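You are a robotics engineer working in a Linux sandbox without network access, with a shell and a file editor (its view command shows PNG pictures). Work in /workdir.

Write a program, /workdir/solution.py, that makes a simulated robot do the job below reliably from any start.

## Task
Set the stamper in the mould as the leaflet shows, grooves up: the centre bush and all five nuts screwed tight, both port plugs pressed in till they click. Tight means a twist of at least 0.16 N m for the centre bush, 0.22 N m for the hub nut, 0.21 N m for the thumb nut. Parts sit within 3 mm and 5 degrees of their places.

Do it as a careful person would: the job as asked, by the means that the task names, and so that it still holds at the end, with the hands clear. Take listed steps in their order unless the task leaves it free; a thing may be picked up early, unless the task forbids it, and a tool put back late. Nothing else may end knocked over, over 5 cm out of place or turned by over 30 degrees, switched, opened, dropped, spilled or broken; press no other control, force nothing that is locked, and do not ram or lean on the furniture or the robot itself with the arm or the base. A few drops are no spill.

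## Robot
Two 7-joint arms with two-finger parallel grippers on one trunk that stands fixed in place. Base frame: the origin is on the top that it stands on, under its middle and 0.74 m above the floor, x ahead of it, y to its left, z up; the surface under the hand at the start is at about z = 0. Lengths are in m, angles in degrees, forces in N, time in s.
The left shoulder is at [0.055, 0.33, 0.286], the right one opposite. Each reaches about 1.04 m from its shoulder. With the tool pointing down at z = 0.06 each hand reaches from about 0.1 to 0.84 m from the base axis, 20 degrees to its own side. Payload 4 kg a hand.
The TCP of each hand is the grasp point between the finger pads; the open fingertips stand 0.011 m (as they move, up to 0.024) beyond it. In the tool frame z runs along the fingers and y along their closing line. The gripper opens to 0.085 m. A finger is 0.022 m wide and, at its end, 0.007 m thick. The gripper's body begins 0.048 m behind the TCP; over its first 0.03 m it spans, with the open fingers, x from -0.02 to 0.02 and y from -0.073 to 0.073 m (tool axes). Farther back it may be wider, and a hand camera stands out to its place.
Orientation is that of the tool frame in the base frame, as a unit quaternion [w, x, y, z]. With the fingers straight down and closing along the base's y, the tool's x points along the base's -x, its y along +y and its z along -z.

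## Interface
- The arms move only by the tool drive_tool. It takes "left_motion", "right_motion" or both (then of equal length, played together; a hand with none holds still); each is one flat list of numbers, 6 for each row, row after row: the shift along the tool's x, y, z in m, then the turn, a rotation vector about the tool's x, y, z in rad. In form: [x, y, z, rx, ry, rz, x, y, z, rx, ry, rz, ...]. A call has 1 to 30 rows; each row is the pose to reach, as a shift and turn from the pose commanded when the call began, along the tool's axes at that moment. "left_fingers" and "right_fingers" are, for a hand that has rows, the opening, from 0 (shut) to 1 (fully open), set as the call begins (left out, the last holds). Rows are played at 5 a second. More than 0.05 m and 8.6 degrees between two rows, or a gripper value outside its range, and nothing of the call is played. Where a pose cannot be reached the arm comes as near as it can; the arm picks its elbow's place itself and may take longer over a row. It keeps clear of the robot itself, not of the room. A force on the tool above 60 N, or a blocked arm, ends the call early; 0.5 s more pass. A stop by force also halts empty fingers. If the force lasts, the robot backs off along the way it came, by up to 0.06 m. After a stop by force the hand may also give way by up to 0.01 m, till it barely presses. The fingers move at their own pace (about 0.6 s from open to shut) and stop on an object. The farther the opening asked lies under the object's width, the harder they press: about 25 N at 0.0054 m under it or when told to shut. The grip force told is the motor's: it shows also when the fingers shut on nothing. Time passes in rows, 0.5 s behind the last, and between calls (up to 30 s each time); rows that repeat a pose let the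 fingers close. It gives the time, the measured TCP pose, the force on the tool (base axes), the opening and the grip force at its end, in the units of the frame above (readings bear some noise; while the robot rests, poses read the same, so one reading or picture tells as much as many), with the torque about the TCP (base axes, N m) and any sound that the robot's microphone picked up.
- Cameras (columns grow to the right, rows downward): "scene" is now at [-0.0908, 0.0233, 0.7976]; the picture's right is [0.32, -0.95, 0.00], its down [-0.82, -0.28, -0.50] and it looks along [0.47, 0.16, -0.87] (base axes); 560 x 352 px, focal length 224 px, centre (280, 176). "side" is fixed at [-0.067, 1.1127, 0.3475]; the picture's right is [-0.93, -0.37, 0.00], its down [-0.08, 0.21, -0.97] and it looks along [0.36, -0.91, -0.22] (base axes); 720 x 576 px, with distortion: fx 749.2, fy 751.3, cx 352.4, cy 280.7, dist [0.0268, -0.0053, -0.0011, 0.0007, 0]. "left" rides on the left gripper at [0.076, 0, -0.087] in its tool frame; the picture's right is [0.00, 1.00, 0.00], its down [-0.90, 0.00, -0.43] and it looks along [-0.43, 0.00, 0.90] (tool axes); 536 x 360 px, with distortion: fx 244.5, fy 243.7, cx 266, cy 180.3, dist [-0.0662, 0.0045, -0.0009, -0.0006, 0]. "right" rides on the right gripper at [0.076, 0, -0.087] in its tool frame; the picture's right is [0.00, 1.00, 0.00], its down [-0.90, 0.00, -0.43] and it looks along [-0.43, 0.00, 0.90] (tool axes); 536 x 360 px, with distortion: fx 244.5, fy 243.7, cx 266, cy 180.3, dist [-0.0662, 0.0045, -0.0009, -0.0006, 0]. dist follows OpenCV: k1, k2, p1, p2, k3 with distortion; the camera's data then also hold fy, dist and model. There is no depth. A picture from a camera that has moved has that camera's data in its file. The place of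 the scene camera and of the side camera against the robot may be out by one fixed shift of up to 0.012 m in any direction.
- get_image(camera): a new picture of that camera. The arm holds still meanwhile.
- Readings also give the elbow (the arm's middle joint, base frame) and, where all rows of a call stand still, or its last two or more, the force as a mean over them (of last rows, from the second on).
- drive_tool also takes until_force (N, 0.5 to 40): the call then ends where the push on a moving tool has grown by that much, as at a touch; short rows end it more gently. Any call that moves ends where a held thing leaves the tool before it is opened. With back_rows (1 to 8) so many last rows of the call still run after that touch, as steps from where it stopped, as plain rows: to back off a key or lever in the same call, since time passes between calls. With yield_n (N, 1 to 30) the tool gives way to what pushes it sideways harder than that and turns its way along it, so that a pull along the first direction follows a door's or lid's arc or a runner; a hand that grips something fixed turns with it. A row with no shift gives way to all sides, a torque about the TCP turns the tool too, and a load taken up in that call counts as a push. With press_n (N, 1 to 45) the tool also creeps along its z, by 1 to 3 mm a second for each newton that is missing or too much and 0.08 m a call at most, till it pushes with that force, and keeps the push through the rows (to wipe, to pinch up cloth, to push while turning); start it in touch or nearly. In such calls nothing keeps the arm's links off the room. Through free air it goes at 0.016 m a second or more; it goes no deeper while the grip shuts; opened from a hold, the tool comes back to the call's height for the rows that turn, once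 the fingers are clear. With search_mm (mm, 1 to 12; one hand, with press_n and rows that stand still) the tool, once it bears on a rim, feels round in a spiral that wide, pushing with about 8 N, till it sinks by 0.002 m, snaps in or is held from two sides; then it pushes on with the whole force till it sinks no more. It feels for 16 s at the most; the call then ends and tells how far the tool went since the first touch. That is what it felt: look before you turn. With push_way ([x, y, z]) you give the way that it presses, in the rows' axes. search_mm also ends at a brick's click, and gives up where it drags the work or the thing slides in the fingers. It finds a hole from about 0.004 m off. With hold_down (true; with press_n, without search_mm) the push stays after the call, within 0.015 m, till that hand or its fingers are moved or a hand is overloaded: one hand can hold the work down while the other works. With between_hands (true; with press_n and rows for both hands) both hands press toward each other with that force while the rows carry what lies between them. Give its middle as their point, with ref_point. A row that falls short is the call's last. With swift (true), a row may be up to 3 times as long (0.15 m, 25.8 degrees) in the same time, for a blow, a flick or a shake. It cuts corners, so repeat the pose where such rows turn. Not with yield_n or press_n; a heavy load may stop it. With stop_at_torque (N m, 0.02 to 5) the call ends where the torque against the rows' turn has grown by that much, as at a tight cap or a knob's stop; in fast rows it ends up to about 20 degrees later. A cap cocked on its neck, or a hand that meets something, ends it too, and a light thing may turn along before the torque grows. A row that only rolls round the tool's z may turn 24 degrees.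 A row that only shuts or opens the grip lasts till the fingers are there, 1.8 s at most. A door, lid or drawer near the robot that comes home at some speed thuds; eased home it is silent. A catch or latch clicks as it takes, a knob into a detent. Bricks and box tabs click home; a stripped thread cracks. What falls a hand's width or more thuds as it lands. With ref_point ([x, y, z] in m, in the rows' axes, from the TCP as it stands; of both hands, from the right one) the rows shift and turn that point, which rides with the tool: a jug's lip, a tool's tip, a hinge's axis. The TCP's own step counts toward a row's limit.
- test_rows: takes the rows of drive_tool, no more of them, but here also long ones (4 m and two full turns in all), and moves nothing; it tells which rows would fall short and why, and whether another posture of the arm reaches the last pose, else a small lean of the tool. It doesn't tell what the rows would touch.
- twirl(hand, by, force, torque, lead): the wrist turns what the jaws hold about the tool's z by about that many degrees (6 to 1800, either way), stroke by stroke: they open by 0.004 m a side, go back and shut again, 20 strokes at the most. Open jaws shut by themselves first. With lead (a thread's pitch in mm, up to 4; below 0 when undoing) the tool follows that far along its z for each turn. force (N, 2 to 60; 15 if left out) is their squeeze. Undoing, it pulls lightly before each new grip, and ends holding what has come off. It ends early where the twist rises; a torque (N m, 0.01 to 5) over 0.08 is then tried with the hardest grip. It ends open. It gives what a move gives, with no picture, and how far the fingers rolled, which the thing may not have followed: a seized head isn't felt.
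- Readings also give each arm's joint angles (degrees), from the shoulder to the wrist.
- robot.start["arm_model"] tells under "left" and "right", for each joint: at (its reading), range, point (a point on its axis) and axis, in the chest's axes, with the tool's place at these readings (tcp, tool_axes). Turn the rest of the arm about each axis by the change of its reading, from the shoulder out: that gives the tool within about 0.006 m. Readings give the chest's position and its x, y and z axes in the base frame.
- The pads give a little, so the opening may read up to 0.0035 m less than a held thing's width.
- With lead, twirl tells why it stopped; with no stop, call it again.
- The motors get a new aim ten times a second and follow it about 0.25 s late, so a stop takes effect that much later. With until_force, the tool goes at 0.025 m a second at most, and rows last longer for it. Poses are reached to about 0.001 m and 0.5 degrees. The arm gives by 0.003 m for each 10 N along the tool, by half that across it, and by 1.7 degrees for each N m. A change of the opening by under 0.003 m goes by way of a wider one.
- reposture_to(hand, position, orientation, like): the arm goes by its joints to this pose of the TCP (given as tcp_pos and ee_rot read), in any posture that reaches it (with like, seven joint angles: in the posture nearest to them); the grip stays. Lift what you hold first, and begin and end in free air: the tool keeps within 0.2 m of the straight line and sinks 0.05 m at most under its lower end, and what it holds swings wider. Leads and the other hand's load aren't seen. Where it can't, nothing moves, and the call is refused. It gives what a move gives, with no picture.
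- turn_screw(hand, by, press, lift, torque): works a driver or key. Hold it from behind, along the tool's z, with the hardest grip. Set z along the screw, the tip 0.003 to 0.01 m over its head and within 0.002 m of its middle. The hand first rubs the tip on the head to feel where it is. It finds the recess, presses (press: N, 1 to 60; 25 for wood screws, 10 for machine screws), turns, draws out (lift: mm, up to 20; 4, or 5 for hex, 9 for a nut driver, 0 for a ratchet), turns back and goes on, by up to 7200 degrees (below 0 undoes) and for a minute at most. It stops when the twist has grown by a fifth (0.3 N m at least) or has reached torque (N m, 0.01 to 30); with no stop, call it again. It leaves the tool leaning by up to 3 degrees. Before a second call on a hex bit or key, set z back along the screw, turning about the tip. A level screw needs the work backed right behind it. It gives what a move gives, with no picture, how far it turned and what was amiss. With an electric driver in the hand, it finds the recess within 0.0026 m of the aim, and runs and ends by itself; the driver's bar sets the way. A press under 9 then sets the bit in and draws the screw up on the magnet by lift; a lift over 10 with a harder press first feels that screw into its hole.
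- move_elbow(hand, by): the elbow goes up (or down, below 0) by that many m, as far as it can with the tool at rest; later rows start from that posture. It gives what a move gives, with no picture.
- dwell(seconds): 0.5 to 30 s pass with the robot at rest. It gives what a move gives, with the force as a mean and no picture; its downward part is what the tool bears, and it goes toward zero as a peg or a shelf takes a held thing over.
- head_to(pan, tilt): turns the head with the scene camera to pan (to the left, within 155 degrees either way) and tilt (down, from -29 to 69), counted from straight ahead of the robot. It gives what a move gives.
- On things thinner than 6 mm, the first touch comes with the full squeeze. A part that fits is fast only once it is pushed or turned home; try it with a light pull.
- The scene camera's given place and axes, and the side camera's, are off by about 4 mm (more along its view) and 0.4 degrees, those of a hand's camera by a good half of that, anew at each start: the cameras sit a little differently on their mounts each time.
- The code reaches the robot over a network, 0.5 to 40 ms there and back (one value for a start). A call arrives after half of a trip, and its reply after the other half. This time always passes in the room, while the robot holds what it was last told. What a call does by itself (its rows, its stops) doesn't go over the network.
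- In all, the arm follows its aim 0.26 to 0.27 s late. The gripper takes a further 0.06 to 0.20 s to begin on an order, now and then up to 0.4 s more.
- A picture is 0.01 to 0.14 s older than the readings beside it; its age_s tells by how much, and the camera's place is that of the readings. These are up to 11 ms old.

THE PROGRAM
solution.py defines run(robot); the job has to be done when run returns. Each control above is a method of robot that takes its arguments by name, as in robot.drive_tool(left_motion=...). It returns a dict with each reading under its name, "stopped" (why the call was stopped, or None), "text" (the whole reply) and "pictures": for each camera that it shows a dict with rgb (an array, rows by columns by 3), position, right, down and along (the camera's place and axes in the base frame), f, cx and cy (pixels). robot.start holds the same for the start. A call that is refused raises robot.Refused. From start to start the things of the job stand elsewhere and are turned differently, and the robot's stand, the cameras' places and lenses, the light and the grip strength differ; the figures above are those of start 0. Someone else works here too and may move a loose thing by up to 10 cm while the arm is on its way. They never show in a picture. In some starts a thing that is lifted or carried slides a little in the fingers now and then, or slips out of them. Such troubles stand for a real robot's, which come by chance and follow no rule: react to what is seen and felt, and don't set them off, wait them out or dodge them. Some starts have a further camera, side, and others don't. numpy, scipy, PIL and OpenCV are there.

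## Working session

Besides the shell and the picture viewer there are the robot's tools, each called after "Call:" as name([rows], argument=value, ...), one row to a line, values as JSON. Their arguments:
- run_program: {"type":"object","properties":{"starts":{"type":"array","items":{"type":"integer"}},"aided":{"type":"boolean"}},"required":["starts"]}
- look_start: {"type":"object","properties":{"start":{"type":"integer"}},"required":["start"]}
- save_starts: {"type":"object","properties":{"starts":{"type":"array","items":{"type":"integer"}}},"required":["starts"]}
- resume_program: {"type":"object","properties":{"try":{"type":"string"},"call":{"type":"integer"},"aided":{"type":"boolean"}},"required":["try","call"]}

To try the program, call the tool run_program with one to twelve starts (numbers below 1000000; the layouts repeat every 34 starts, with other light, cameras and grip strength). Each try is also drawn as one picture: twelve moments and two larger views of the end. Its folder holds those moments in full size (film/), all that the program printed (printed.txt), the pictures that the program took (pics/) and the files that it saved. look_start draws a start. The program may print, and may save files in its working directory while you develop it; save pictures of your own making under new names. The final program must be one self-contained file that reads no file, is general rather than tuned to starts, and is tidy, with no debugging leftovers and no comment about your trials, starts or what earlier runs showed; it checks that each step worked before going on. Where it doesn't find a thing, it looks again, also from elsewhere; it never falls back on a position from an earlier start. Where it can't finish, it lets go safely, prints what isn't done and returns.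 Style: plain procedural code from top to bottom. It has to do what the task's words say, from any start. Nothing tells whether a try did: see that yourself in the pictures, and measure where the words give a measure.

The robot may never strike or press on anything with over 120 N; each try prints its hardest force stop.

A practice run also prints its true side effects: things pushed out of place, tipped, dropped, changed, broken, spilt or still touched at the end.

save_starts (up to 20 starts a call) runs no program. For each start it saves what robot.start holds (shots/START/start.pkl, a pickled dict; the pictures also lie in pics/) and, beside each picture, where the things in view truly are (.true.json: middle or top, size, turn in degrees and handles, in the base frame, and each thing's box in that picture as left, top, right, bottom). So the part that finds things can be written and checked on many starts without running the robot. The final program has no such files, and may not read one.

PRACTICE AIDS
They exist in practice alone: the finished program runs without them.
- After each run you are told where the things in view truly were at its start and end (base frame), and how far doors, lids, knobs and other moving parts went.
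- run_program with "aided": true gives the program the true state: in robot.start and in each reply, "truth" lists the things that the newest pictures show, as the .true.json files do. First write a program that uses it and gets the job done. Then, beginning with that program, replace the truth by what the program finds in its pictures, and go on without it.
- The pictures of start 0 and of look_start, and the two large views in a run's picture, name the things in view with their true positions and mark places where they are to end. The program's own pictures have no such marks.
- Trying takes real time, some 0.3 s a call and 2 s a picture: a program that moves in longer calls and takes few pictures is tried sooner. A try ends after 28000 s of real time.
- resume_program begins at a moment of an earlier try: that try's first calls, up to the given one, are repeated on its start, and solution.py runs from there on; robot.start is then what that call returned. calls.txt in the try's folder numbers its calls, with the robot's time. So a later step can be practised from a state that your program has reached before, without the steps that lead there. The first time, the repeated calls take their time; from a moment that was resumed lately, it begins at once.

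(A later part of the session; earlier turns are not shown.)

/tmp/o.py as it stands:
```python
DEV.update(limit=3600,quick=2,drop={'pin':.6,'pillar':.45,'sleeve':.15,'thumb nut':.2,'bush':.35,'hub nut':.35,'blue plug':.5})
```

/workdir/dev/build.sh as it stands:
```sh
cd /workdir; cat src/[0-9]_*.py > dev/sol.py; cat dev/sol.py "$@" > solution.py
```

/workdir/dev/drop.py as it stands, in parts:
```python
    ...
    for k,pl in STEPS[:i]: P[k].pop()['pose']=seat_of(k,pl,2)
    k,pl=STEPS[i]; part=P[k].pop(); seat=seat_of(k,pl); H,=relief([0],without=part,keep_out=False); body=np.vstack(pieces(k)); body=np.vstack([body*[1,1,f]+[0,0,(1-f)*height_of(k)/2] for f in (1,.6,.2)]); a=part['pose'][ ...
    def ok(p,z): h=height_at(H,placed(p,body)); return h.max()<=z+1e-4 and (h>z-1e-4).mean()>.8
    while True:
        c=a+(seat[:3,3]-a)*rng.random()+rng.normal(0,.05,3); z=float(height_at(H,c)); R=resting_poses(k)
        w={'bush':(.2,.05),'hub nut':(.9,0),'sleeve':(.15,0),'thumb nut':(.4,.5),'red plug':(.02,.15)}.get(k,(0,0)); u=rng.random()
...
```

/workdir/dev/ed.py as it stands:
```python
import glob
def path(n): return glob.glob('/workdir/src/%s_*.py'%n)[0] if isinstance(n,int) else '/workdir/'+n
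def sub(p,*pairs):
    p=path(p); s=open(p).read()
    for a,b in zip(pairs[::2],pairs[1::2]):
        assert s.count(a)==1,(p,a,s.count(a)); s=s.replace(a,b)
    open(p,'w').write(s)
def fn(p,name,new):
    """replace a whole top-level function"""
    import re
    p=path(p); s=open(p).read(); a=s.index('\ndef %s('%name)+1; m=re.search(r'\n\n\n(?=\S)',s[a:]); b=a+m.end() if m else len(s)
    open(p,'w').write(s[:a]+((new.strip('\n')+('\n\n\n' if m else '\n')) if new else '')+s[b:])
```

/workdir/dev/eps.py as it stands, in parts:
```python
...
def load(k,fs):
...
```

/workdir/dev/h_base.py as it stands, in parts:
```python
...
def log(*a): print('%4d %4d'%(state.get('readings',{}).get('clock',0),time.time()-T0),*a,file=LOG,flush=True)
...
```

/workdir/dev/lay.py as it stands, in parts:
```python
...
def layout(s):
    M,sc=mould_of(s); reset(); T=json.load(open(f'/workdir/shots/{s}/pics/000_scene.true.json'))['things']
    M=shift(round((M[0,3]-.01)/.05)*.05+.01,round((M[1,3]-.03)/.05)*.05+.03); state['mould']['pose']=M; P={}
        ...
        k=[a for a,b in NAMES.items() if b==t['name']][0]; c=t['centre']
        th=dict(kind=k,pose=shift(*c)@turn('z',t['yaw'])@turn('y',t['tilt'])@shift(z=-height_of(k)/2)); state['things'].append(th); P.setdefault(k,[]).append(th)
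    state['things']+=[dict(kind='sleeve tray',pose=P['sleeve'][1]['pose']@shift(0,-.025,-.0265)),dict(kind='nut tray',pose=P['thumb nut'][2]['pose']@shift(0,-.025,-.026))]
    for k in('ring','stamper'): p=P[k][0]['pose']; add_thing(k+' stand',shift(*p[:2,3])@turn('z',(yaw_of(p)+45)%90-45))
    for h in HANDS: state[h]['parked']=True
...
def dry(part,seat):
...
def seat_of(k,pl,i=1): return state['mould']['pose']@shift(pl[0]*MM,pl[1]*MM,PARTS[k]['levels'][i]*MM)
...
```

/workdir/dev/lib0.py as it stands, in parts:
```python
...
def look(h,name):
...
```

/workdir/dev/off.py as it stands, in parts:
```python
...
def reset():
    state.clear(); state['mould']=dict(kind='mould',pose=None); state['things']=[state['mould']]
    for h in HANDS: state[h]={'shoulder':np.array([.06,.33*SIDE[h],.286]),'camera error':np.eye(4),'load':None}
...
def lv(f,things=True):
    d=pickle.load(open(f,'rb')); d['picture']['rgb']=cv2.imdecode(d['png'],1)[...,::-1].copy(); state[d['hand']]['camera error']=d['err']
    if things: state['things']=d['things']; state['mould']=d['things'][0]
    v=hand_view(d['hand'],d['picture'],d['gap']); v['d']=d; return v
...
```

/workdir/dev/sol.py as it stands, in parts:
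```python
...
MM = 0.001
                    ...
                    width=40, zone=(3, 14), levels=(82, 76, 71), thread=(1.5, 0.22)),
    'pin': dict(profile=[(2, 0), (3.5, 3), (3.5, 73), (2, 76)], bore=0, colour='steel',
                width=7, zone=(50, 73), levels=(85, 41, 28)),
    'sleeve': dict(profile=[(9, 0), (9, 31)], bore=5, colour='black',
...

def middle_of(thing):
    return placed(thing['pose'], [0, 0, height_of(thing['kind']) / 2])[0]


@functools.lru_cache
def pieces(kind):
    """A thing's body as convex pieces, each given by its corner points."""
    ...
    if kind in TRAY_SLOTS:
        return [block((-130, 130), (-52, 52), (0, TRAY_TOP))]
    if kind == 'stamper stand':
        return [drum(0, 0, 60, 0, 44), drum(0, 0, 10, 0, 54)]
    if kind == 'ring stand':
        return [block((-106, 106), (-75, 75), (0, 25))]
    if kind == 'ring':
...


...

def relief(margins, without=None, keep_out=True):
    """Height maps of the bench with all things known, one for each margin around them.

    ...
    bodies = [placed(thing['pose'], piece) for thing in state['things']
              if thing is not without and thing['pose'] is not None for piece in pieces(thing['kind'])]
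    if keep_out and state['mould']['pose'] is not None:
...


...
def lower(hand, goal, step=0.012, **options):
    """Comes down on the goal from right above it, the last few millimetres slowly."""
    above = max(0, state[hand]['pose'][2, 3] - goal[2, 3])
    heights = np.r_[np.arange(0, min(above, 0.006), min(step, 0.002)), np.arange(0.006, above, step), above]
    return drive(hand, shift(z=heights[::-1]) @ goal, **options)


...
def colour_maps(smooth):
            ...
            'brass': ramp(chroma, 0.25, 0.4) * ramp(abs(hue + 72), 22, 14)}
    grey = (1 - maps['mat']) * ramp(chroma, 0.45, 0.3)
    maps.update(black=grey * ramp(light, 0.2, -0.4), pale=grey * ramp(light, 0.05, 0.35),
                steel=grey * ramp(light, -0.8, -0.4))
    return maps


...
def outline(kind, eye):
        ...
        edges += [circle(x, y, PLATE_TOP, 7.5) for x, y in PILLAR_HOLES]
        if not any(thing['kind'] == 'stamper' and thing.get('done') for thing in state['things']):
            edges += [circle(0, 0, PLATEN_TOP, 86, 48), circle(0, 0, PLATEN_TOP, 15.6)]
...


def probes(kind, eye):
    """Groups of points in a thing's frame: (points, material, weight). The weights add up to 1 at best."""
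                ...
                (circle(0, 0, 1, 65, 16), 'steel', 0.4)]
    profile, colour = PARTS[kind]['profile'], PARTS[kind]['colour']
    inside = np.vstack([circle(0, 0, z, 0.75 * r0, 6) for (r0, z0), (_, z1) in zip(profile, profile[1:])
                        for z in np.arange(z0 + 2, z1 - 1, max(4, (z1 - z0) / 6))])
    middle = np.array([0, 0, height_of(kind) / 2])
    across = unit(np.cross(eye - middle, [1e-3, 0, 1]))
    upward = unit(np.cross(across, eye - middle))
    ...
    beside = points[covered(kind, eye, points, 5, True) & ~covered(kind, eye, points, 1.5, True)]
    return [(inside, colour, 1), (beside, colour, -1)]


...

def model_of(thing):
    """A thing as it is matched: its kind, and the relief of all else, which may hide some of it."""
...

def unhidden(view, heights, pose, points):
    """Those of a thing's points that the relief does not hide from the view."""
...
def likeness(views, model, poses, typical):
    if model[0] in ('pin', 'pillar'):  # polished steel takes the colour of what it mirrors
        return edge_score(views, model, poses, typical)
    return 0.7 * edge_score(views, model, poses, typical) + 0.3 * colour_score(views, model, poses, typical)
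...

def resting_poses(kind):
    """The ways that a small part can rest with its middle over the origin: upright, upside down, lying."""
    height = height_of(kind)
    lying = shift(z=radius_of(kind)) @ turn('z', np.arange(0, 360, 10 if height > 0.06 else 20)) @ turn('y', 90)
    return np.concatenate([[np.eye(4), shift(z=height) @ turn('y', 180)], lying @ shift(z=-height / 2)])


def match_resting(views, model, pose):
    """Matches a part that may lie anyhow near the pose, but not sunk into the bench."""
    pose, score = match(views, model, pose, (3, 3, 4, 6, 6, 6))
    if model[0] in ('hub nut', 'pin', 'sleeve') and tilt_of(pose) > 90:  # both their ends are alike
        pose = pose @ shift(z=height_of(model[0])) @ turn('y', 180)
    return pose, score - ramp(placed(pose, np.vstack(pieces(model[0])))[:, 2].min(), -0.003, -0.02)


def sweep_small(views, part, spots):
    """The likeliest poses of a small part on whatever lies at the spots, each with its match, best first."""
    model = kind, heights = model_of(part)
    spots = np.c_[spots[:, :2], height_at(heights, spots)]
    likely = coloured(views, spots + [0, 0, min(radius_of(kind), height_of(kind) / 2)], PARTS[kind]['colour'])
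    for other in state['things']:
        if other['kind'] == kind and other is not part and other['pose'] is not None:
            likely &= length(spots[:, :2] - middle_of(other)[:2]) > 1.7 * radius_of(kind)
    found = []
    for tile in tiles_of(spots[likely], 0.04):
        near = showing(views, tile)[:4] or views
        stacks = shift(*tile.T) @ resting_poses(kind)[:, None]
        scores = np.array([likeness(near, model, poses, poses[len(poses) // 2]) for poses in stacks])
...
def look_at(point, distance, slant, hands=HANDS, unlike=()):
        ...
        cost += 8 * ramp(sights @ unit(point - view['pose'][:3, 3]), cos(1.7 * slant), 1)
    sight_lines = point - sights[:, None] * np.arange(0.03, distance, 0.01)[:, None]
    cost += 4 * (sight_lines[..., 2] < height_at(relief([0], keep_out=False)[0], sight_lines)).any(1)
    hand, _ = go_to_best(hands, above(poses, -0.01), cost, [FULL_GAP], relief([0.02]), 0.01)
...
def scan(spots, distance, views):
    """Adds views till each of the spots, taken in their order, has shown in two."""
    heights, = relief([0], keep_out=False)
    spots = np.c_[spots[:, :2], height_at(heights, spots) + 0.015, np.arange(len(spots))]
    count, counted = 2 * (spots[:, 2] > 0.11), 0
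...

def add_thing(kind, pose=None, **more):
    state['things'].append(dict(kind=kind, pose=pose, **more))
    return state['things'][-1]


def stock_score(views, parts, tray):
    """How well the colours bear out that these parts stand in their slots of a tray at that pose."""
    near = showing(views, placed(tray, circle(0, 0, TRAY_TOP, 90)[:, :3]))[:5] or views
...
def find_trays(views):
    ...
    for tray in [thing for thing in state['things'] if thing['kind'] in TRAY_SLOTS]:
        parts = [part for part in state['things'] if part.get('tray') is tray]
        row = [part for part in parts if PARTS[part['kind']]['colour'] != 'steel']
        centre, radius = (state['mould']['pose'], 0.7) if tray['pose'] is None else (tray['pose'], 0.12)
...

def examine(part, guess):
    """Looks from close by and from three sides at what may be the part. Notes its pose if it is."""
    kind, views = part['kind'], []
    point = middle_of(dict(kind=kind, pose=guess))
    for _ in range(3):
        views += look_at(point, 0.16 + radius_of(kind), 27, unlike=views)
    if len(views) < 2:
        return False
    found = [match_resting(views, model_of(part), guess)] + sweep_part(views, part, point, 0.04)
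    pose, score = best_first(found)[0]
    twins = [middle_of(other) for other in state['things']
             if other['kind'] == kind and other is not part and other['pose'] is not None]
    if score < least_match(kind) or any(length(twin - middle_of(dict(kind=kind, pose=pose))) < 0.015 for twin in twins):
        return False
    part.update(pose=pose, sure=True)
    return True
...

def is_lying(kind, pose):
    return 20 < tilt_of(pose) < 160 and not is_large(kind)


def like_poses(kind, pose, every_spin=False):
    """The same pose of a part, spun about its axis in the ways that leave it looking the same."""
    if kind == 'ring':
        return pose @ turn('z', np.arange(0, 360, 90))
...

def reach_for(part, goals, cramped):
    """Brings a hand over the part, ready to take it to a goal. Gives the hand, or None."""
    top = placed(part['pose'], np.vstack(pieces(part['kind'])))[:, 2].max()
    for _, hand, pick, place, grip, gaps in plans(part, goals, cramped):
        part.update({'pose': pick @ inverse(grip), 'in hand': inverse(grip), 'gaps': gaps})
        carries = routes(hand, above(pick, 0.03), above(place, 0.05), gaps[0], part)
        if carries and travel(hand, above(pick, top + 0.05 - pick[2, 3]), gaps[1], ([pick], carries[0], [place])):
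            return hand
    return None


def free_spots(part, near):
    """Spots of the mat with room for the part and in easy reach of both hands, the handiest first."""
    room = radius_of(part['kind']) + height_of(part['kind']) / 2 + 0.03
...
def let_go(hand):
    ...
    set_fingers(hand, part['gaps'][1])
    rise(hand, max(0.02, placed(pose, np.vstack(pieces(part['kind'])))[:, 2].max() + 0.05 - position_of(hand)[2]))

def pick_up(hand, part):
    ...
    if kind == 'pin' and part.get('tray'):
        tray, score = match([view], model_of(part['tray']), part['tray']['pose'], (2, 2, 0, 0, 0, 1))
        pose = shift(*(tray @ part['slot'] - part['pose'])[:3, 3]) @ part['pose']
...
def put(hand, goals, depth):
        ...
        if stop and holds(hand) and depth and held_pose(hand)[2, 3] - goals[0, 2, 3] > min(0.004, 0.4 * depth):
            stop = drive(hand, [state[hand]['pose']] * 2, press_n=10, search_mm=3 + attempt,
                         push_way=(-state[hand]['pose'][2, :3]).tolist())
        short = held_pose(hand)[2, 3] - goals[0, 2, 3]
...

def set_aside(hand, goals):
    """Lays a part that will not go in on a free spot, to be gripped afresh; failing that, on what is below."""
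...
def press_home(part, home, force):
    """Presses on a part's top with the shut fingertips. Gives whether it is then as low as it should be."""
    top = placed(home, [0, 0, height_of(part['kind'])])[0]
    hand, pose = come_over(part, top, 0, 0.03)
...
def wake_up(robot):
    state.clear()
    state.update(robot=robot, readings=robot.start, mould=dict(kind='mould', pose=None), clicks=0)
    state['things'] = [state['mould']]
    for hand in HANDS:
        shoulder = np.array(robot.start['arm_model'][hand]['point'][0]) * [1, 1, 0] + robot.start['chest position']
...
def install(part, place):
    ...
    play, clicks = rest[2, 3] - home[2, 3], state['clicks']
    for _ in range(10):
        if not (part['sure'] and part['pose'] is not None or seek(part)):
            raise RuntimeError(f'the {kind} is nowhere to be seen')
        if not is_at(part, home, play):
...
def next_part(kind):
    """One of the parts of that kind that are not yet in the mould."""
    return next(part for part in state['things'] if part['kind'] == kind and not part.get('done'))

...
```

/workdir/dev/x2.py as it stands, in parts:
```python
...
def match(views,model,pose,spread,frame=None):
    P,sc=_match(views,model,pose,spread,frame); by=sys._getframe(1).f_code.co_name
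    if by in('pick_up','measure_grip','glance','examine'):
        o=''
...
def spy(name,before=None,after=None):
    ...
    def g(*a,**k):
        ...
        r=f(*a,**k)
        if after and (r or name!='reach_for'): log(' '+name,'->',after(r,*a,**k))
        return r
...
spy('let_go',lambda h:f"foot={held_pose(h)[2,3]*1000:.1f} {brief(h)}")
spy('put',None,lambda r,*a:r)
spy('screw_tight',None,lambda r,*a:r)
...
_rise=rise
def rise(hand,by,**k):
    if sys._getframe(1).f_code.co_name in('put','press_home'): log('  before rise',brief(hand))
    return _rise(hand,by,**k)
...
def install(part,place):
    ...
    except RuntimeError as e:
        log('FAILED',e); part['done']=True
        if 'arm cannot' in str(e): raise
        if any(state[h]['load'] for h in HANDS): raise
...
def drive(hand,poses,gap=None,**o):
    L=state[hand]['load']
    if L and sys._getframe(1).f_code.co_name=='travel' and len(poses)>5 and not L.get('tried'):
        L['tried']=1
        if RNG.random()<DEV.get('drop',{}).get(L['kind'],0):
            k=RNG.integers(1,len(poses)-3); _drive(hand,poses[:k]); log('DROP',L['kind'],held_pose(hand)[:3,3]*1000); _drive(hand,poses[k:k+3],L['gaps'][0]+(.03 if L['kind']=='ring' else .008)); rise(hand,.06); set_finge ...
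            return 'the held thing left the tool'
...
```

View /tmp/m.png

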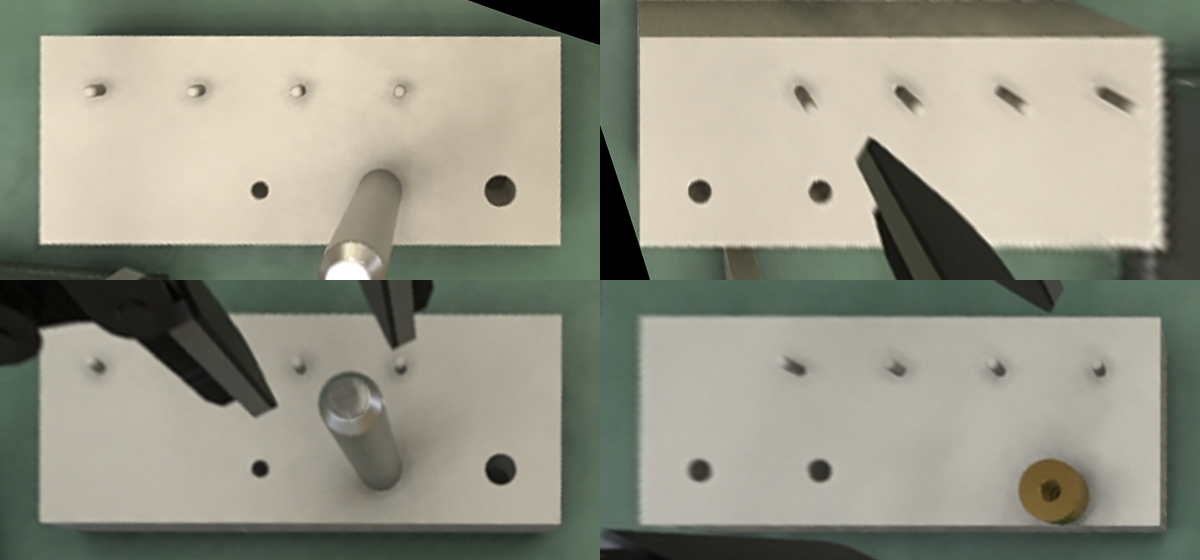

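```bash
cd /workdir && python3 - <<'E'
import json,collections
for s in range(34):
    T=json.load(open(f'shots/{s}/pics/000_scene.true.json'))['things']
    print(s,[(round(t['centre'][2]*1000),t['tilt']) for t in T if 'plug' in t['name']],end='; ')
import sys; sys.path.insert(0,'dev')
from ed import *
sub(1,"""        return [block((-130, 130), (-52, 52), (0, TRAY_TOP))]
""","""        pegs = [drum(x, y, 2.5, 0, TRAY_TOP + 6) for _, x, y, z in TRAY_SLOTS[kind] if z == TRAY_TOP]
        return [block((-130, 130), (-52, 52), (0, TRAY_TOP))] + pegs
""","[drum(0, 0, 60, 0, 44), drum(0, 0, 10, 0, 54)]","[drum(0, 0, 60, 0, 8), drum(0, 0, 45, 0, 44), drum(0, 0, 10, 0, 51)]",
"[block((-106, 106), (-75, 75), (0, 25))]","[block((-20, 20), (-54, 54), (0, 8))] + [block((-100, 100), (y, y + 16), (0, 25)) for y in (-70, 54)]",
"bore=0, colour='steel',\n                width=7","bore=0, colour='shiny',\n                width=7",
"bore=0, colour='steel',\n                   width=22","bore=0, colour='shiny',\n                   width=22",
'''def middle_of(thing):
    return placed(thing['pose'], [0, 0, height_of(thing['kind']) / 2])[0]
''','''def is_lying(kind, pose):
    return 20 < tilt_of(pose) < 160 and not is_large(kind)


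def middle_of(thing):
    return placed(thing['pose'], [0, 0, height_of(thing['kind']) / 2])[0]
''')
fn(5,'is_lying','')
sub(2,"def relief(margins, without=None, keep_out=True):","def relief(margins, *without, keep_out=True):",
"""Height maps of the bench with all things known, one for each margin around them.""","""Height maps of the bench with all things known but those given, one for each margin around them.""",
"""              if thing is not without and thing['pose'] is not None for piece in pieces(thing['kind'])]""",
"""              if thing['pose'] is not None and id(thing) not in map(id, without) for piece in pieces(thing['kind'])]""")
import re,glob
for f in glob.glob('src/*.py')+['dev/drop.py']:
    s=open(f).read(); open(f,'w').write(s.replace(', without=',', '))
sub(3,"""                steel=grey * ramp(light, -0.8, -0.4))
""","""                steel=grey * ramp(light, -0.8, -0.4), shiny=grey * ramp(gleam, 0.15, 0.45))
""","""    grey = (1 - maps['mat']) * ramp(chroma, 0.45, 0.3)
""","""    grey = (1 - maps['mat']) * ramp(chroma, 0.45, 0.3)
    gleam = cv2.morphologyEx(light, cv2.MORPH_TOPHAT, cv2.getStructuringElement(cv2.MORPH_ELLIPSE, (27, 27)))
""",
"""    inside = np.vstack([circle(0, 0, z, 0.75 * r0, 6) for""","""    core = 0.25 if colour == 'shiny' else 0.75
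    inside = np.vstack([circle(0, 0, z, core * r0, 6) for""",
"""    return [(inside, colour, 1), (beside, colour, -1)]""",
"""    return [(inside, colour, 1), (beside, colour, -1)]""",
"""    if model[0] in ('pin', 'pillar'):  # polished steel takes the colour of what it mirrors
""","""    if model[0] in ('pin', 'pillar') and tilt_of(typical) < 20:  # upright, they only mirror what is round them
""")
fn(3,'model_of','''
def scenery(*without):
    """What may bear or hide a thing: the relief with and without the wide parts, which overhang."""
    wide = [thing for thing in state['things'] if thing['kind'] in ('stamper', 'ring')]
    return relief([0], *without, keep_out=False) + relief([0], *without, *wide, keep_out=False)


def blocked(scene, points):
    under_top, under_floor = [height_at(heights, points) - points[..., 2] for heights in scene]
    return (under_floor > 0.001) | (abs(under_top - 0.004) < 0.003)


def model_of(thing):
    """A thing as it is matched: its kind, and the scenery round it."""
    return thing['kind'], scenery(thing)
''')
fn(3,'unhidden','''
def unhidden(view, scene, pose, points):
    """Those of a thing's points that the scenery does not hide from the view."""
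    starts = placed(pose, points[:, :3])
    rays = starts[:, None] + unit(view['pose'][:3, 3] - starts)[:, None] * np.arange(0.003, 0.12, 0.004)[:, None]
    return points[~blocked(scene, rays).any(1)]
''')
fn(3,'resting_poses','''
def resting_poses(kind):
    """The ways that a small part can rest with its middle over the origin: upright, upside down, lying."""
    height = height_of(kind)
    lying = shift(z=radius_of(kind)) @ turn('z', np.arange(0, 360, 10 if height > 0.06 else 20)) @ turn('y', 90)
    return np.concatenate([[np.eye(4), shift(z=height) @ turn('y', 180)], lying @ shift(z=-height / 2)])


def laid_on(heights, kind, spots, yaw):
    """Poses of a part that lies that way with its middle over each spot, sloping so as to lie lowest on the relief."""
    radii, levels = np.multiply(PARTS[kind]['profile'], MM).T
    along = np.linspace(0, height_of(kind), 16)
    keel = np.c_[np.interp(along, levels, radii), 0 * along, along]
    slopes = turn('z', yaw) @ turn('y', np.arange(45, 136, 5)) @ shift(z=-height_of(kind) / 2)
    poses = shift(*spots.T[:2])[:, None] @ slopes
    lifts = -headroom(heights, poses, keel)
    best = np.arange(len(spots)), np.argmin(lifts + 0.003 * abs(slopes[:, 2, 2]), 1)
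    return above(poses[best], lifts[best])


def seats_of(kind):
    """Where a part of that kind may stand in a hole or on a peg, in the mould and in the trays."""
    seats = [(state['mould'], *place, PARTS[kind]['levels'][1]) for part, place in STEPS if part == kind]
    seats += [(tray, *slot) for tray in state['things'] for part, *slot in TRAY_SLOTS.get(tray['kind'], [])
              if part == kind and tray['pose'] is not None]
    return [thing['pose'] @ shift(*np.multiply(place, MM)) for thing, *place in seats]
''')
fn(3,'sweep_small','''
def vacant(part, points):
    """Whether each point is clear of the part's twins, and of the places where it was sought by hand in vain."""
    taken = [middle_of(other) for other in state['things']
             if other['kind'] == part['kind'] and other is not part and other['pose'] is not None]
    taken = np.reshape(taken + part.get('not at', []), (-1, 3))
    return (length((points[..., None, :] - taken)[..., :2]) > max(0.015, 1.7 * radius_of(part['kind']))).all(-1)


def sweep_small(views, part, spots):
    """The likeliest poses of a small part on whatever lies at the spots, each with its match, best first."""
    model = kind, (top, floor) = model_of(part)
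    spots, found = spots[vacant(part, spots)], []
    standing = [] if kind in ('pin', 'pillar') else resting_poses(kind)[:2]
    for heights, area in ((floor, spots), (top, spots[height_at(top, spots) > height_at(floor, spots)])):
        area = np.c_[area[:, :2], height_at(heights, area)]
        levels = min(radius_of(kind), height_of(kind) / 2) + np.arange(0, 0.3 * height_of(kind), 0.01)
        likely = np.any([coloured(views, area + [0, 0, z], PARTS[kind]['colour']) for z in levels], 0)
        for tile in tiles_of(area[likely], 0.04):
            near = showing(views, tile)[:4] or views
            stacks = [shift(*tile.T) @ pose for pose in standing]
            stacks += [laid_on(heights, kind, tile, yaw) for yaw in range(0, 360, 20 if len(standing) else 10)]
            scores = np.array([likeness(near, model, poses, poses[len(poses) // 2]) for poses in stacks])
            found += [(stacks[i][scores[i].argmax()], scores[i].max()) for i in np.argsort(-scores.max(1))[:3]]
    seats = [seat for seat in seats_of(kind) if (length(spots[:, :2] - seat[:2, 3]) < 0.004).any()]
    return best_first(match_resting(showing(views, placed(pose, pieces(kind)[-1]))[:4] or views, model, pose)
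                      for pose in [pose for pose, _ in best_first(found)[:10]] + seats)
''')
sub(4,"""    cost += 4 * (sight_lines[..., 2] < height_at(relief([0], keep_out=False)[0], sight_lines)).any(1)""",
"""    cost += 4 * blocked(scenery(), sight_lines).any(1)""",
"np.arange(0.03, distance, 0.01)","np.arange(0.03, distance, 0.005)",
"""    heights, = relief([0], keep_out=False)
    spots = np.c_[spots[:, :2], height_at(heights, spots) + 0.015""","""    scene = scenery()
    spots = np.c_[spots[:, :2], height_at(scene[0], spots) + 0.015""","unhidden(view, heights,","unhidden(view, scene,",
"['colour'] != 'steel']","['colour'] != 'shiny']")
E
sh dev/build.sh; cd dev; cat > E <<'E'
#!/bin/sh
cd /workdir/dev; export OMP_NUM_THREADS=1; python3 eps.py "$@" h=0 > /tmp/e0.txt 2>&1 &  python3 eps.py "$@" h=1 > /tmp/e1.txt 2>&1; wait; sort /tmp/e0.txt /tmp/e1.txt
E
chmod +x E; ./E 021_ k=pin,pillar
```

```text
0 [(28, 7)]; 1 [(17, 0)]; 2 [(17, 0)]; 3 [(11, 90)]; 4 [(17, 0)]; 5 [(17, 0)]; 6 [(17, 180)]; 7 [(17, 0)]; 8 [(17, 0)]; 9 [(17, 0)]; 10 [(17, 0)]; 11 [(17, 0)]; 12 [(17, 0)]; 13 [(17, 0)]; 14 [(17, 0)]; 15 [(11, 90)]; 16 [(11, 90)]; 17 [(17, 0)]; 18 [(17, 0)]; 19 [(17, 0)]; 20 [(28, 6)]; 21 [(17, 0)]; 22 [(17, 0)]; 23 [(17, 0)]; 24 [(17, 0)]; 25 [(11, 90)]; 26 [(17, 180)]; 27 [(17, 0)]; 28 [(17, 0)]; 29 [(17, 0)]; 30 [(17, 0)]; 31 [(17, 0)]; 32 [(17, 0)]; 33 [(17, 0)]; 021:0:486 pillar ex out .13 .10 .09 .08 .08 2s
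021:0:498 pillar ex out .05 0s
021:14:486 pillar sc IN  T.70 T.69 n.47 n.47 n.47 13s
021:14:495 pillar ex IN  T.74 T.74 n.47 n.46 n.45 2s
021:14:518 pillar ex IN  T.75 T.75 T.74 T.60 n.44 3s
021:14:548 pillar ex out .14 .12 .10 .10 1s
021:14:557 pillar sc IN  .34 .32 .30 .30 .30 12s
021:14:566 pillar ex IN  .19 .17 n.17 .17 n.17 2s
021:14:592 pillar ex IN  T.74 T.74 n.37 n.36 n.35 3s
021:15:252 pin sc IN  T.63 T.61 T.61 .51 .51 14s
021:15:261 pin ex out .30 .21 .20 .20 .20 1s
021:15:503 pillar sc IN  T.70 T.70 n.53 n.46 n.46 12s
021:15:512 pillar ex IN  T.74 T.74 T.59 n.47 n.45 3s
021:15:540 pillar sc out .55 .44 .39 .39 .38 23s
021:15:549 pillar ex out .32 .31 .29 .28 .26 3s
021:15:558 pillar ex out .20 .20 .18 .17 .17 4s
021:15:582 pillar sc IN  T.74 T.73 T.73 T.58 T.58 92s
021:15:592 pillar ex IN  T.75 T.75 T.63 T.60 n.49 3s
021:15:628 pillar ex IN  T.69 T.68 T.68 T.49 T.48 3s
021:3:378 pillar sc IN  T.66 T.60 T.58 n.44 n.40 16s
021:3:391 pillar ex IN  .21 .21 .19 n.19 .18 3s
021:3:423 pillar ex out .07 0s
021:3:440 pillar sc out .31 .29 .24 .23 .23 15s
021:3:452 pillar ex out .09 0s
021:6:670 pillar ex out .05 .04 .04 .04 .04 1s
021:6:682 pillar sc out .22 .17 .17 .16 .14 6s
021:6:691 pillar ex out .13 .11 .10 .10 .10 1s
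021:6:701 pillar ex out .09 .08 .08 .08 .05 2s
021:6:710 pillar ex out .08 .06 .06 .05 .04 1s
021:6:724 pillar sc IN  .64 .54 .46 .44 .42 51s
021:6:733 pillar ex IN  n.25 .24 .23 n.22 n.22 4s
021:6:756 pillar ex IN  T.73 T.73 T.72 T.54 T.38 4s
021:6:779 pillar sc IN  T.60 n.49 n.46 n.42 n.42 10s
021:6:792 pillar ex out .07 0s
021:6:807 pillar ex out .05 0s
021:6:816 pillar sc IN  T.64 T.61 T.55 n.50 .47 17s
021:6:825 pillar ex IN  .30 n.26 n.25 n.24 .23 3s
021:6:852 pillar ex IN  T.74 T.74 T.74 T.69 T.40 2s
021:6:869 pillar ex IN  T.75 T.74 T.73 T.67 n.51 2s
```

```bash
cd /workdir/dev && export OMP_NUM_THREADS=1; (timeout 560 python3 drop.py 1 200 > /tmp/d1.txt 2>&1 & timeout 560 python3 drop.py 2 200 > /tmp/d2.txt 2>&1; wait); cat /tmp/d1.txt /tmp/d2.txt | wc -l; grep -hE "NONE|LOOP|Error" /tmp/d1.txt /tmp/d2.txt
```

```text
10
TypeError: relief() got an unexpected keyword argument 'without'
TypeError: relief() got an unexpected keyword argument 'without'
```

```bash
cd /workdir/dev && sed -i 's/without=part/part/' drop.py; export OMP_NUM_THREADS=1; (timeout 500 python3 drop.py 1 200 > /tmp/d1.txt 2>&1 & timeout 500 python3 drop.py 2 200 > /tmp/d2.txt 2>&1; wait); cat /tmp/d1.txt /tmp/d2.txt | wc -l; grep -hE "NONE|LOOP|Error" /tmp/d1.txt /tmp/d2.txt
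```

```text
219
4 pillar [266. -63.  11.] rel [-94. 207.] tilt 90 dir -178  NONE 58 s
17 sleeve [102. 289.  16.] rel [-258.  359.] tilt 0 dir 0 wall NONE 12 s
29 red plug [219. 194.  11.] rel [-141.  -36.] tilt 90 dir 49 wall NONE 24 s
13 sleeve [324. -61.  37.] rel [-36. 109.] tilt 90 dir 43 wall NONE 18 s
7 sleeve [282. 326.  37.] rel [-78.  96.] tilt 90 dir -15 wall NONE 16 s
31 red plug [ 194. -560.   11.] rel [-166. -290.] tilt 90 dir -129 wall NONE 28 s
9 thumb nut [291. 122.  42.] rel [ -69. -108.] tilt 90 dir -127 wall NONE 19 s
20 sleeve [201. 470.   9.] rel [-159.  240.] tilt 90 dir 67 wall NONE 16 s
15 sleeve [294. -75.  37.] rel [-66.  95.] tilt 90 dir -145  NONE 17 s
15 sleeve [237.  20.   9.] rel [-123.  190.] tilt 90 dir -152 wall NONE 17 s
32 sleeve [170.  67.   9.] rel [-140.   37.] tilt 90 dir 40  NONE 16 s
22 pillar [331. -89.  11.] rel [-29. 181.] tilt 90 dir -12 wall NONE 60 s
```

```bash
cd /workdir && dev/T 021_start25 495 553 log 150 22; dev/T 021_start3 415 468 log 150 20 | grep -E "rise|TORQ|screw"; grep -h -B1 "press_home ->" runs/021_*/log.txt | grep "before rise" | sed -E 's/.*p=\[ *[-0-9.]+ +[-0-9.]+ +([0-9.]+) *\].*/\1/' | sort -n | tr '\n' ' '
```

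```text
 500 600 ! #216 stopped in (right hand): TOUCH
 505 603 before rise p=[359.9 -268.9 107.1] F=[-2.1 -1.1 3.1] M=[-4. 2. 1.] gap=0.1 g=18.0
 506 604 press_home -> False clicks 0
 506 604 seek hub nut
 519 613 sweep_part -> hub nut #229 c=[359.7 -270. 78.4] tilt 0/180 err=[0.7 0. 0.4] 0.90/0/0 0.89/0/0 0.89/0/0 0.89/1/0 0.31/83/23
 519 613 examine -> True c=[359.7 -270. 78.4] tilt 0/180 err=[0.7 0. 0.4]
 519 613 seek -> True
 527 630 ! #233 fingers rolled: 1.0 | strokes: 2 | stopped: TORQUE
 543 632 screw_tight -> True
 546 636 ! #242 stopped in (right hand): TOUCH
 552 639 before rise p=[359.8 -270.2 107.4] F=[-1.1 0.6 6.2] M=[-1. -1. -3.] gap=0.2 g=23.0
 553 640 press_home -> True clicks 0
 553 640 ===== pin (0,0)
 420 512 before rise p=[359.5 -269.6 106.1] F=[-1. 0.2 2.7] M=[0. 1. 2.] gap=0.0 g=17.9
 442 541 ! #175 fingers rolled: 11.0 | strokes: 2 | stopped: TORQUE
 458 543 screw_tight -> True
 467 550 before rise p=[359.6 -269.9 107.6] F=[-1. 0.2 3.4] M=[0. 0. 0.] gap=0.0 g=14.4
71.4 71.5 71.6 71.6 71.7 71.7 71.7 71.7 71.9 71.9 72. 72.1 72.1 72.2 105.8 106. 106. 106.1 106.1 106.1 106.4 106.8 107.1 107.4 107.5 107.6 107.9 108. 108.1 109.4 127.4 127.5 127.5 127.6 127.7 127.9 
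```

```bash
cd /workdir && python3 - <<'E'
import sys; sys.path.insert(0,'dev')
from ed import *
sub(5,"top = placed(home, [0, 0, height_of(part['kind'])])[0]","top = placed(home, [-PARTS[part['kind']]['bore'] * MM, 0, height_of(part['kind'])])[0]")
fn(5,'reach_for','''
def reach_for(part, goals, cramped):
    """Brings a hand over the part, ready to take it to a goal; after a miss, in another way. Gives the hand, or None."""
    options = list(plans(part, goals, cramped))
    skipped = 2 * misses(part)
    for _, hand, pick, place, grip, gaps in options[skipped:] + options[:skipped]:
        part.update({'pose': pick @ inverse(grip), 'in hand': inverse(grip), 'gaps': gaps})
        carries = routes(hand, above(pick, 0.03), above(place, 0.05), gaps[0], part)
        hover = above(pick, top_of(part) + 0.05 - pick[2, 3])
        if carries and travel(hand, hover, gaps[1], ([pick], carries[0], [place])):
            return hand
    return None
''')
sub(5,'''def reach_for(''','''def misses(part):
    """How often a hand has gone for the part in vain where it is now."""
    return int(sum(length(middle_of(part) - spot) < 0.008 for spot in part['missed at']))


def reach_for(''',
"""    rise(hand, max(0.02, placed(pose, np.vstack(pieces(part['kind'])))[:, 2].max() + 0.05 - position_of(hand)[2]))""",
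"""    rise(hand, max(0.02, top_of(dict(part, pose=pose)) + 0.05 - position_of(hand)[2]))""")
sub(1,'''@functools.lru_cache
def pieces(''','''def top_of(thing):
    return placed(thing['pose'], np.vstack(pieces(thing['kind'])))[:, 2].max()


@functools.lru_cache
def pieces(''')
fn(5,'pick_up','''
def sight_below(hand, part):
    """The part's pose as it shows from right over it, or None if it is not where it was."""
    kind, view = part['kind'], snap(hand)
    if kind == 'pin' and part['tray']:
        tray, score = match([view], model_of(part['tray']), part['tray']['pose'], (2, 2, 0, 0, 0, 1))
        pose = shift(*(tray @ part['slot'] - part['pose'])[:3, 3]) @ part['pose']
    else:
        swivel = 2 * (kind == 'ring' or is_lying(kind, part['pose']))
        pose, score = match([view], model_of(part), part['pose'], (3, 3, 0, 0, 0, swivel))
    if score > least_match(kind) and length(pose[:3, 3] - part['pose'][:3, 3]) < 0.008:
        return pose
    # Found here again after a miss, it is merely hard to see from above.
    return part['pose'] if misses(part) else None


def pick_up(hand, part):
    """From right over it: sees that the part is still there, grips it and lifts it. Gives whether it is held."""
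    kind, pose = part['kind'], sight_below(hand, part)
    part['missed at'].append(middle_of(part))
    part['sure'] = False
    if pose is None:
        return False
    pick = pose @ inverse(part['in hand'])
    thin = kind == 'pin' and tilt_of(pose) > 80  # for this the fingertips feel for the bench
    touched = lower(hand, above(pick, -0.004 * thin), until_force=4 if thin else 8)
    if touched and position_of(hand)[2] > pick[2, 3] + 0.003:
        rise(hand, 0.05)
        return False
    if touched:
        rise(hand, position_of(hand)[2] + 0.0007 - state[hand]['pose'][2, 3])
    x, _, z = placed(inverse(pick), position_of(hand))[0]
    part['in hand'] = shift(-x, 0, -z) @ part['in hand']
    state[hand]['load'] = part
    set_fingers(hand, 0)
    if not holds(hand) or rise(hand, 0.03, until_force=20) or not holds(hand):
        let_go(hand)
        part['pose'] = pose
        return False
    part.update({'pose': None, 'tray': None, 'missed at': [], 'not at': []})
    if kind != 'pin' or is_lying(kind, pose):
        measure_grip(hand, 0.7, 2)
    return True
''')
fn(5,'move','''
def drag(part):
    """Draws a small part toward more room, with the shut fingertips pressed on its top. Gives whether a hand could."""
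    kind, pose, axis = part['kind'], part['pose'], part['pose'][:3, 2]
    if is_large(kind) or any(length(seat[:3, 3] - pose[:3, 3]) < 0.004 for seat in seats_of(kind)):
        return False
    floor, body = scenery(part)[1], placed(pose, innards(kind, 0.75)[:, :3])
    spans, bearings = grid(np.arange(0.002, 0.051, 0.004), np.arange(0, 360, 15))
    runs = shift(spans * cos(bearings), spans * sin(bearings))
    across = unit(np.cross(axis, [0, 0, 1])) * is_lying(kind, pose)
    rolls = np.outer(runs[:, :3, 3] @ across, across)
    snags = headroom(floor, runs, body) < min(0, headroom(floor, np.eye(4), body)) - 0.002
    able = ~np.maximum.accumulate(snags.reshape(-1, 24)).ravel() & (length(rolls) < 0.0145) & (spans > 0.008)
    ends = placed(runs, body)
    ground = np.median(height_at(floor, ends), 1, keepdims=True)
    crowding = sum((height_at(heights, ends) - ground).clip(0, 0.02).mean(1)
                   for heights in relief([0.004, 0.008, 0.012, 0.016, 0.024, 0.04], part))
    widest = [z * MM for radius, z in PARTS[kind]['profile'] if radius * MM == radius_of(kind)]
    tops = placed(pose, np.outer(np.linspace(min(widest), max(widest), 5)[1:-1], [0, 0, 1]))
    tops[:, 2] = tops[:, 2] + radius_of(kind) if is_lying(kind, pose) else top_of(part)
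    which, azimuth, lean = grid(range(3), np.arange(0, 360, 15), (0, 12, -12, 24, -24))
    maps = obstacles(part)
    for i in sorted(np.flatnonzero(able), key=lambda i: crowding[i] + 0.1 * spans[i])[:12]:
        # What rolls goes half as far as the fingertips, from their front edge to their rear edge.
        starts = shift(*(tops[which] - rolls[i] / 2).T) @ attitude(azimuth, lean) @ shift(z=-fingertip(0))
        stroke = shift(*rolls[i]) @ runs[i]
        cost = abs(lean) / 6 + np.array([strain(hand, stroke @ starts, [0], maps) for hand in HANDS])
        hand, start = go_to_best(HANDS, starts, cost, [0], maps, 0.03)
        if hand:
            if lower(hand, above(start, -0.004), 0.004, until_force=3):
                glide(hand, stroke @ state[hand]['pose'], 0.003, press_n=4, push_way=downward(hand))
            rise(hand, 0.04)
            return True
    return False


def uncover(part):
    """Takes the stamper or the ring to a free spot if it overhangs the part. Gives whether it was tried."""
    for cover in state['things']:
        if (cover['kind'] in ('stamper', 'ring') and not is_large(part['kind']) and not cover['done']
                and cover['pose'] is not None and length((middle_of(cover) - middle_of(part))[:2]) < 0.14):
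            spots = free_spots(cover, cover['pose'][:3, 3])
            if spots and (cover['sure'] or seek(cover)):
                move(cover, np.concatenate([like_poses(cover['kind'], shift(*spot)) for spot in spots]), 0)
                return True
    return False


def move(part, goals, depth):
    """One go at bringing a part to a goal, or else nearer to it. Gives the hand that has let it go there, or None."""
    part['sure'] = False
    if misses(part) in (3, 6) and (uncover(part) or drag(part)):
        part['missed at'].append(middle_of(part))
        return None
    for cramped in (False, True) if misses(part) < 7 else ():
        for targets in itertools.chain([goals], stopovers(part, goals)):
            hand = reach_for(part, targets, cramped)
            if hand is None:
                continue
            arrived = pick_up(hand, part) and put(hand, targets, depth if targets is goals else 0)
            if holds(hand):
                set_aside(hand, goals)
            if state[hand]['load']:
                let_go(hand)
            return hand if arrived and targets is goals else None
    shifted = misses(part) < 2 and drag(part) or uncover(part)
    part['missed at' if shifted else 'not at'].append(middle_of(part))
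    return None
''')
sub(5,"push_way=(-state[hand]['pose'][2, :3]).tolist())","push_way=downward(hand))",
"search_mm=3 + attempt,\n                         push_way","search_mm=3 + attempt, push_way")
sub(2,'''def rise(hand''','''def downward(hand):
    return (-state[hand]['pose'][2, :3]).tolist()


def rise(hand''',"""    above = max(0, state[hand]['pose'][2, 3] - goal[2, 3])
    heights = np.r_[np.arange(0, min(above, 0.006), min(step, 0.002)), np.arange(0.006, above, step), above]
    return drive(hand, shift(z=heights[::-1]) @ goal, **options)""","""    way = max(0, state[hand]['pose'][2, 3] - goal[2, 3])
    heights = np.r_[np.arange(0, min(way, 0.006), min(step, 0.002)), np.arange(0.006, way, step), way]
    return drive(hand, above(goal, heights[::-1]), **options)""")
sub(3,"""    profile, colour = PARTS[kind]['profile'], PARTS[kind]['colour']
    core = 0.25 if colour == 'shiny' else 0.75
    inside = np.vstack([circle(0, 0, z, core * r0, 6) for (r0, z0), (_, z1) in zip(profile, profile[1:])
                        for z in np.arange(z0 + 2, z1 - 1, max(4, (z1 - z0) / 6))])
""","""    colour = PARTS[kind]['colour']
""","[(inside, colour, 1),","[(innards(kind, 0.25 if colour == 'shiny' else 0.75), colour, 1),",
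'''def probes(''','''def innards(kind, share):
    """Points within a round part, at that share of its radius from its axis."""
    profile = PARTS[kind]['profile']
    return np.vstack([circle(0, 0, z, share * r0, 6) for (r0, z0), (_, z1) in zip(profile, profile[1:])
                      for z in np.arange(z0 + 2, z1 - 1, max(4, (z1 - z0) / 6))])


def probes(''',"part.get('not at', [])","part['not at']")
fn(4,'add_thing','''
def add_thing(kind, pose=None, **more):
    """Notes a thing. sure: its pose needs no closer look. tray: the one in whose slot it still stands."""
    thing = {'kind': kind, 'pose': pose, 'sure': False, 'done': False, 'tray': None, 'missed at': [], 'not at': []}
    state['things'].append(thing | more)
    return state['things'][-1]
''')
fn(4,'examine','''
def examine(part, guess):
    """Looks from close by and from three sides at what may be the part. Notes its pose if it is."""
    kind, views = part['kind'], []
    point = middle_of(dict(part, pose=guess))
    for _ in range(3):
        views += look_at(point, 0.16 + radius_of(kind), 27, unlike=views)
    if len(views) < 2:
        return False
    for pose, score in best_first([match_resting(views, model_of(part), guess)] + sweep_part(views, part, point, 0.04)):
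        if score > least_match(kind) and vacant(part, middle_of(dict(part, pose=pose))):
            part.update(pose=pose, sure=True)
            return True
    return False
''')
sub(4,"part.get('tray')","part['tray']")
sub(3,"thing.get('done')","thing['done']")
sub(6,"part.get('done')","part['done']","""    state.update(robot=robot, readings=robot.start, mould=dict(kind='mould', pose=None), clicks=0)
    state['things'] = [state['mould']]
""","""    state.update(robot=robot, readings=robot.start, things=[], clicks=0)
    state['mould'] = add_thing('mould')
""","for _ in range(10):","for _ in range(16):","is nowhere to be seen","is nowhere within sight and reach")
sub('dev/off.py',"state['mould']=dict(kind='mould',pose=None); state['things']=[state['mould']]","state['things']=[]; state['mould']=add_thing('mould')",
"state['things']=d['things']; state['mould']=d['things'][0]","state['things']=[{'sure':False,'done':False,'tray':None,'missed at':[],'not at':[]}|t for t in d['things']]; state['mould']=state['things'][0]")
sub('dev/lay.py',"th=dict(kind=k,pose=shift(*c)@turn('z',t['yaw'])@turn('y',t['tilt'])@shift(z=-height_of(k)/2)); state['things'].append(th);","th=add_thing(k,shift(*c)@turn('z',t['yaw'])@turn('y',t['tilt'])@shift(z=-height_of(k)/2));")
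sub('dev/x2.py',"if by in('pick_up',","by=by.replace('sight_below','pick_up')\n    if by in('pick_up',",
"if 'arm cannot' in str(e): raise","if 'arm cannot' in str(e) or part['kind'] in ('bush','stamper','hub nut','sleeve','ring'): raise",
"spy('put',","spy('drag',lambda p:terr(p['kind'],p['pose']),lambda r,*a:r)\nspy('uncover',None,lambda r,*a:r)\nspy('put',",
"('put','press_home')","('put','press_home','drag')",
"""len(poses)>5 and not L.get('tried'):
        L['tried']=1
        if RNG.random()<DEV.get('drop',{}).get(L['kind'],0):
            k=RNG.integers(1,len(poses)-3);""","""len(poses)>5:
        L['tried']=L.get('tried',0)+1
        if RNG.random()<DEV.get('drop',{}).get(L['kind'],0)+1-L['tried']:
            k=RNG.integers(2,len(poses)-1);""")
E
sh dev/build.sh; cd dev; cat > t8.py <<'E'
from lay import *
sol.lower=lambda *a,**k:'t'; sol.rise=lambda *a,**k:None
def gl(hand,goal,*a,**k): state['stroke']=goal[:3,3]-state[hand]['pose'][:3,3]
sol.glide=gl
import re
for l in open('/tmp/d1.txt').readlines()+open('/tmp/d2.txt').readlines():
    if 'NONE' not in l: continue
    m=re.match(r'(\d+) (.*?) \[(.*?)\].*tilt (\d+) dir (\S+)',l); P=layout(int(m[1])); k=m[2]; c=np.array(m[3].split(),float)*MM
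    i=[a for a,_ in STEPS].index(k)
    for a,pl in STEPS[:i]: P[a].pop()['pose']=seat_of(a,pl,2)
    part=P[k].pop(); part['pose']=shift(*c)@turn('z',int(m[5]))@turn('y',int(m[4]))@shift(z=-height_of(k)/2); o=l[:40]
    for n in range(4):
        t=time.time()
        if not drag(part): o+=' NODRAG'; break
        s=state['stroke']; ac=unit(np.cross(part['pose'][:3,2],[0,0,1]))*is_lying(k,part['pose']); s=s-ac*(s@ac)/2; part['pose']=shift(*s)@part['pose']; o+=f' {(s[:2]*1000).round()} {time.time()-t:.0f}s'
        r=dry(part,seat_of(*STEPS[i]))
        if 'NONE' not in r: o+=' '+r; break
    print(o,flush=True)
E
python3 t8.py
```

```text
4 pillar [266. -63.  11.] rel [-94. 207. [50. -0.] 0s l35
17 sleeve [102. 289.  16.] rel [-258.  3 NODRAG
29 red plug [219. 194.  11.] rel [-141.  [-36. -21.] 0s r15/15>r20/20>l35
13 sleeve [324. -61.  37.] rel [-36. 109 [23. 40.] 0s l45
7 sleeve [282. 326.  37.] rel [-78.  96. [-41.  11.] 0s r5/5>r30/60>r8
31 red plug [ 194. -560.   11.] rel [-16 [-33. -19.] 0s r50
9 thumb nut [291. 122.  42.] rel [ -69.  [-21. -36.] 0s l45
20 sleeve [201. 470.   9.] rel [-159.  2 [-27. -27.] 0s l20/20>l25
15 sleeve [294. -75.  37.] rel [-66.  95 [33. 33.] 0s r30/30>r50
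15 sleeve [237.  20.   9.] rel [-123.  1 [43. 25.] 0s l25
32 sleeve [170.  67.   9.] rel [-140.    [-36. -21.] 0s r15/15>r25/65>l0
22 pillar [331. -89.  11.] rel [-29. 181 [16.  9.] 0s R22/20>r45
```

```bash
cd /workdir && python3 - <<'E'
import sys; sys.path.insert(0,'dev')
from ed import *
fn(6,'run','''
def withdraw(hand):
    """Sets down whatever the hand still holds, and takes the arm clear of the bench."""
    if holds(hand):
        set_down(hand)
    if state[hand]['load']:
        let_go(hand)
    if not state[hand]['parked']:
        park(hand)


def run(robot):
    to_do = list(STEPS)
    try:
        wake_up(robot)
        survey(find_mould())
        while to_do:
            kind, place = to_do[0]
            install(next_part(kind), place)
            to_do.pop(0)
    except (RuntimeError, robot.Refused) as trouble:
        print(f'Stopped: {trouble}.')
    for hand in HANDS:
        try:
            withdraw(hand)
        except (RuntimeError, robot.Refused) as trouble:
            print(f'The {hand} hand stays where it is: {trouble}.')
    print('Not done: ' + ', '.join(kind for kind, _ in to_do) + '.' if to_do else 'The stamper is set.')
''')
sub(5,"""    if holds(hand):
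        rise(hand, -position_of(hand)[2], until_force=5)
""","""    if holds(hand):
        set_down(hand)
""","def set_aside(",'''def set_down(hand):
    """Lowers the hand till what it holds touches whatever is below."""
    rise(hand, -position_of(hand)[2], until_force=5)


def set_aside(''')
sub('dev/x2.py',"exp=run","""_move=move
def move(part,goals,depth):
    if part.pop('dropped',0) and RNG.random()<DEV.get('drag',0) and drag(part): part['sure']=False; return None
    return _move(part,goals,depth)
exp=run""","log('DROP',","L['dropped']=1; log('DROP',")
E
echo "DEV.update(limit=4200,quick=2,drag=.25,drop={k:.7 for k in PARTS}|{'stamper':1,'ring':1,'pin':1,'sleeve':.5,'thumb nut':.5})" > /tmp/o.py; sh dev/build.sh dev/h_base.py dev/x2.py /tmp/o.py; python3 -m pyflakes dev/sol.py 2>&1 | head -5
```

```text
python3.13: No module named pyflakes
```

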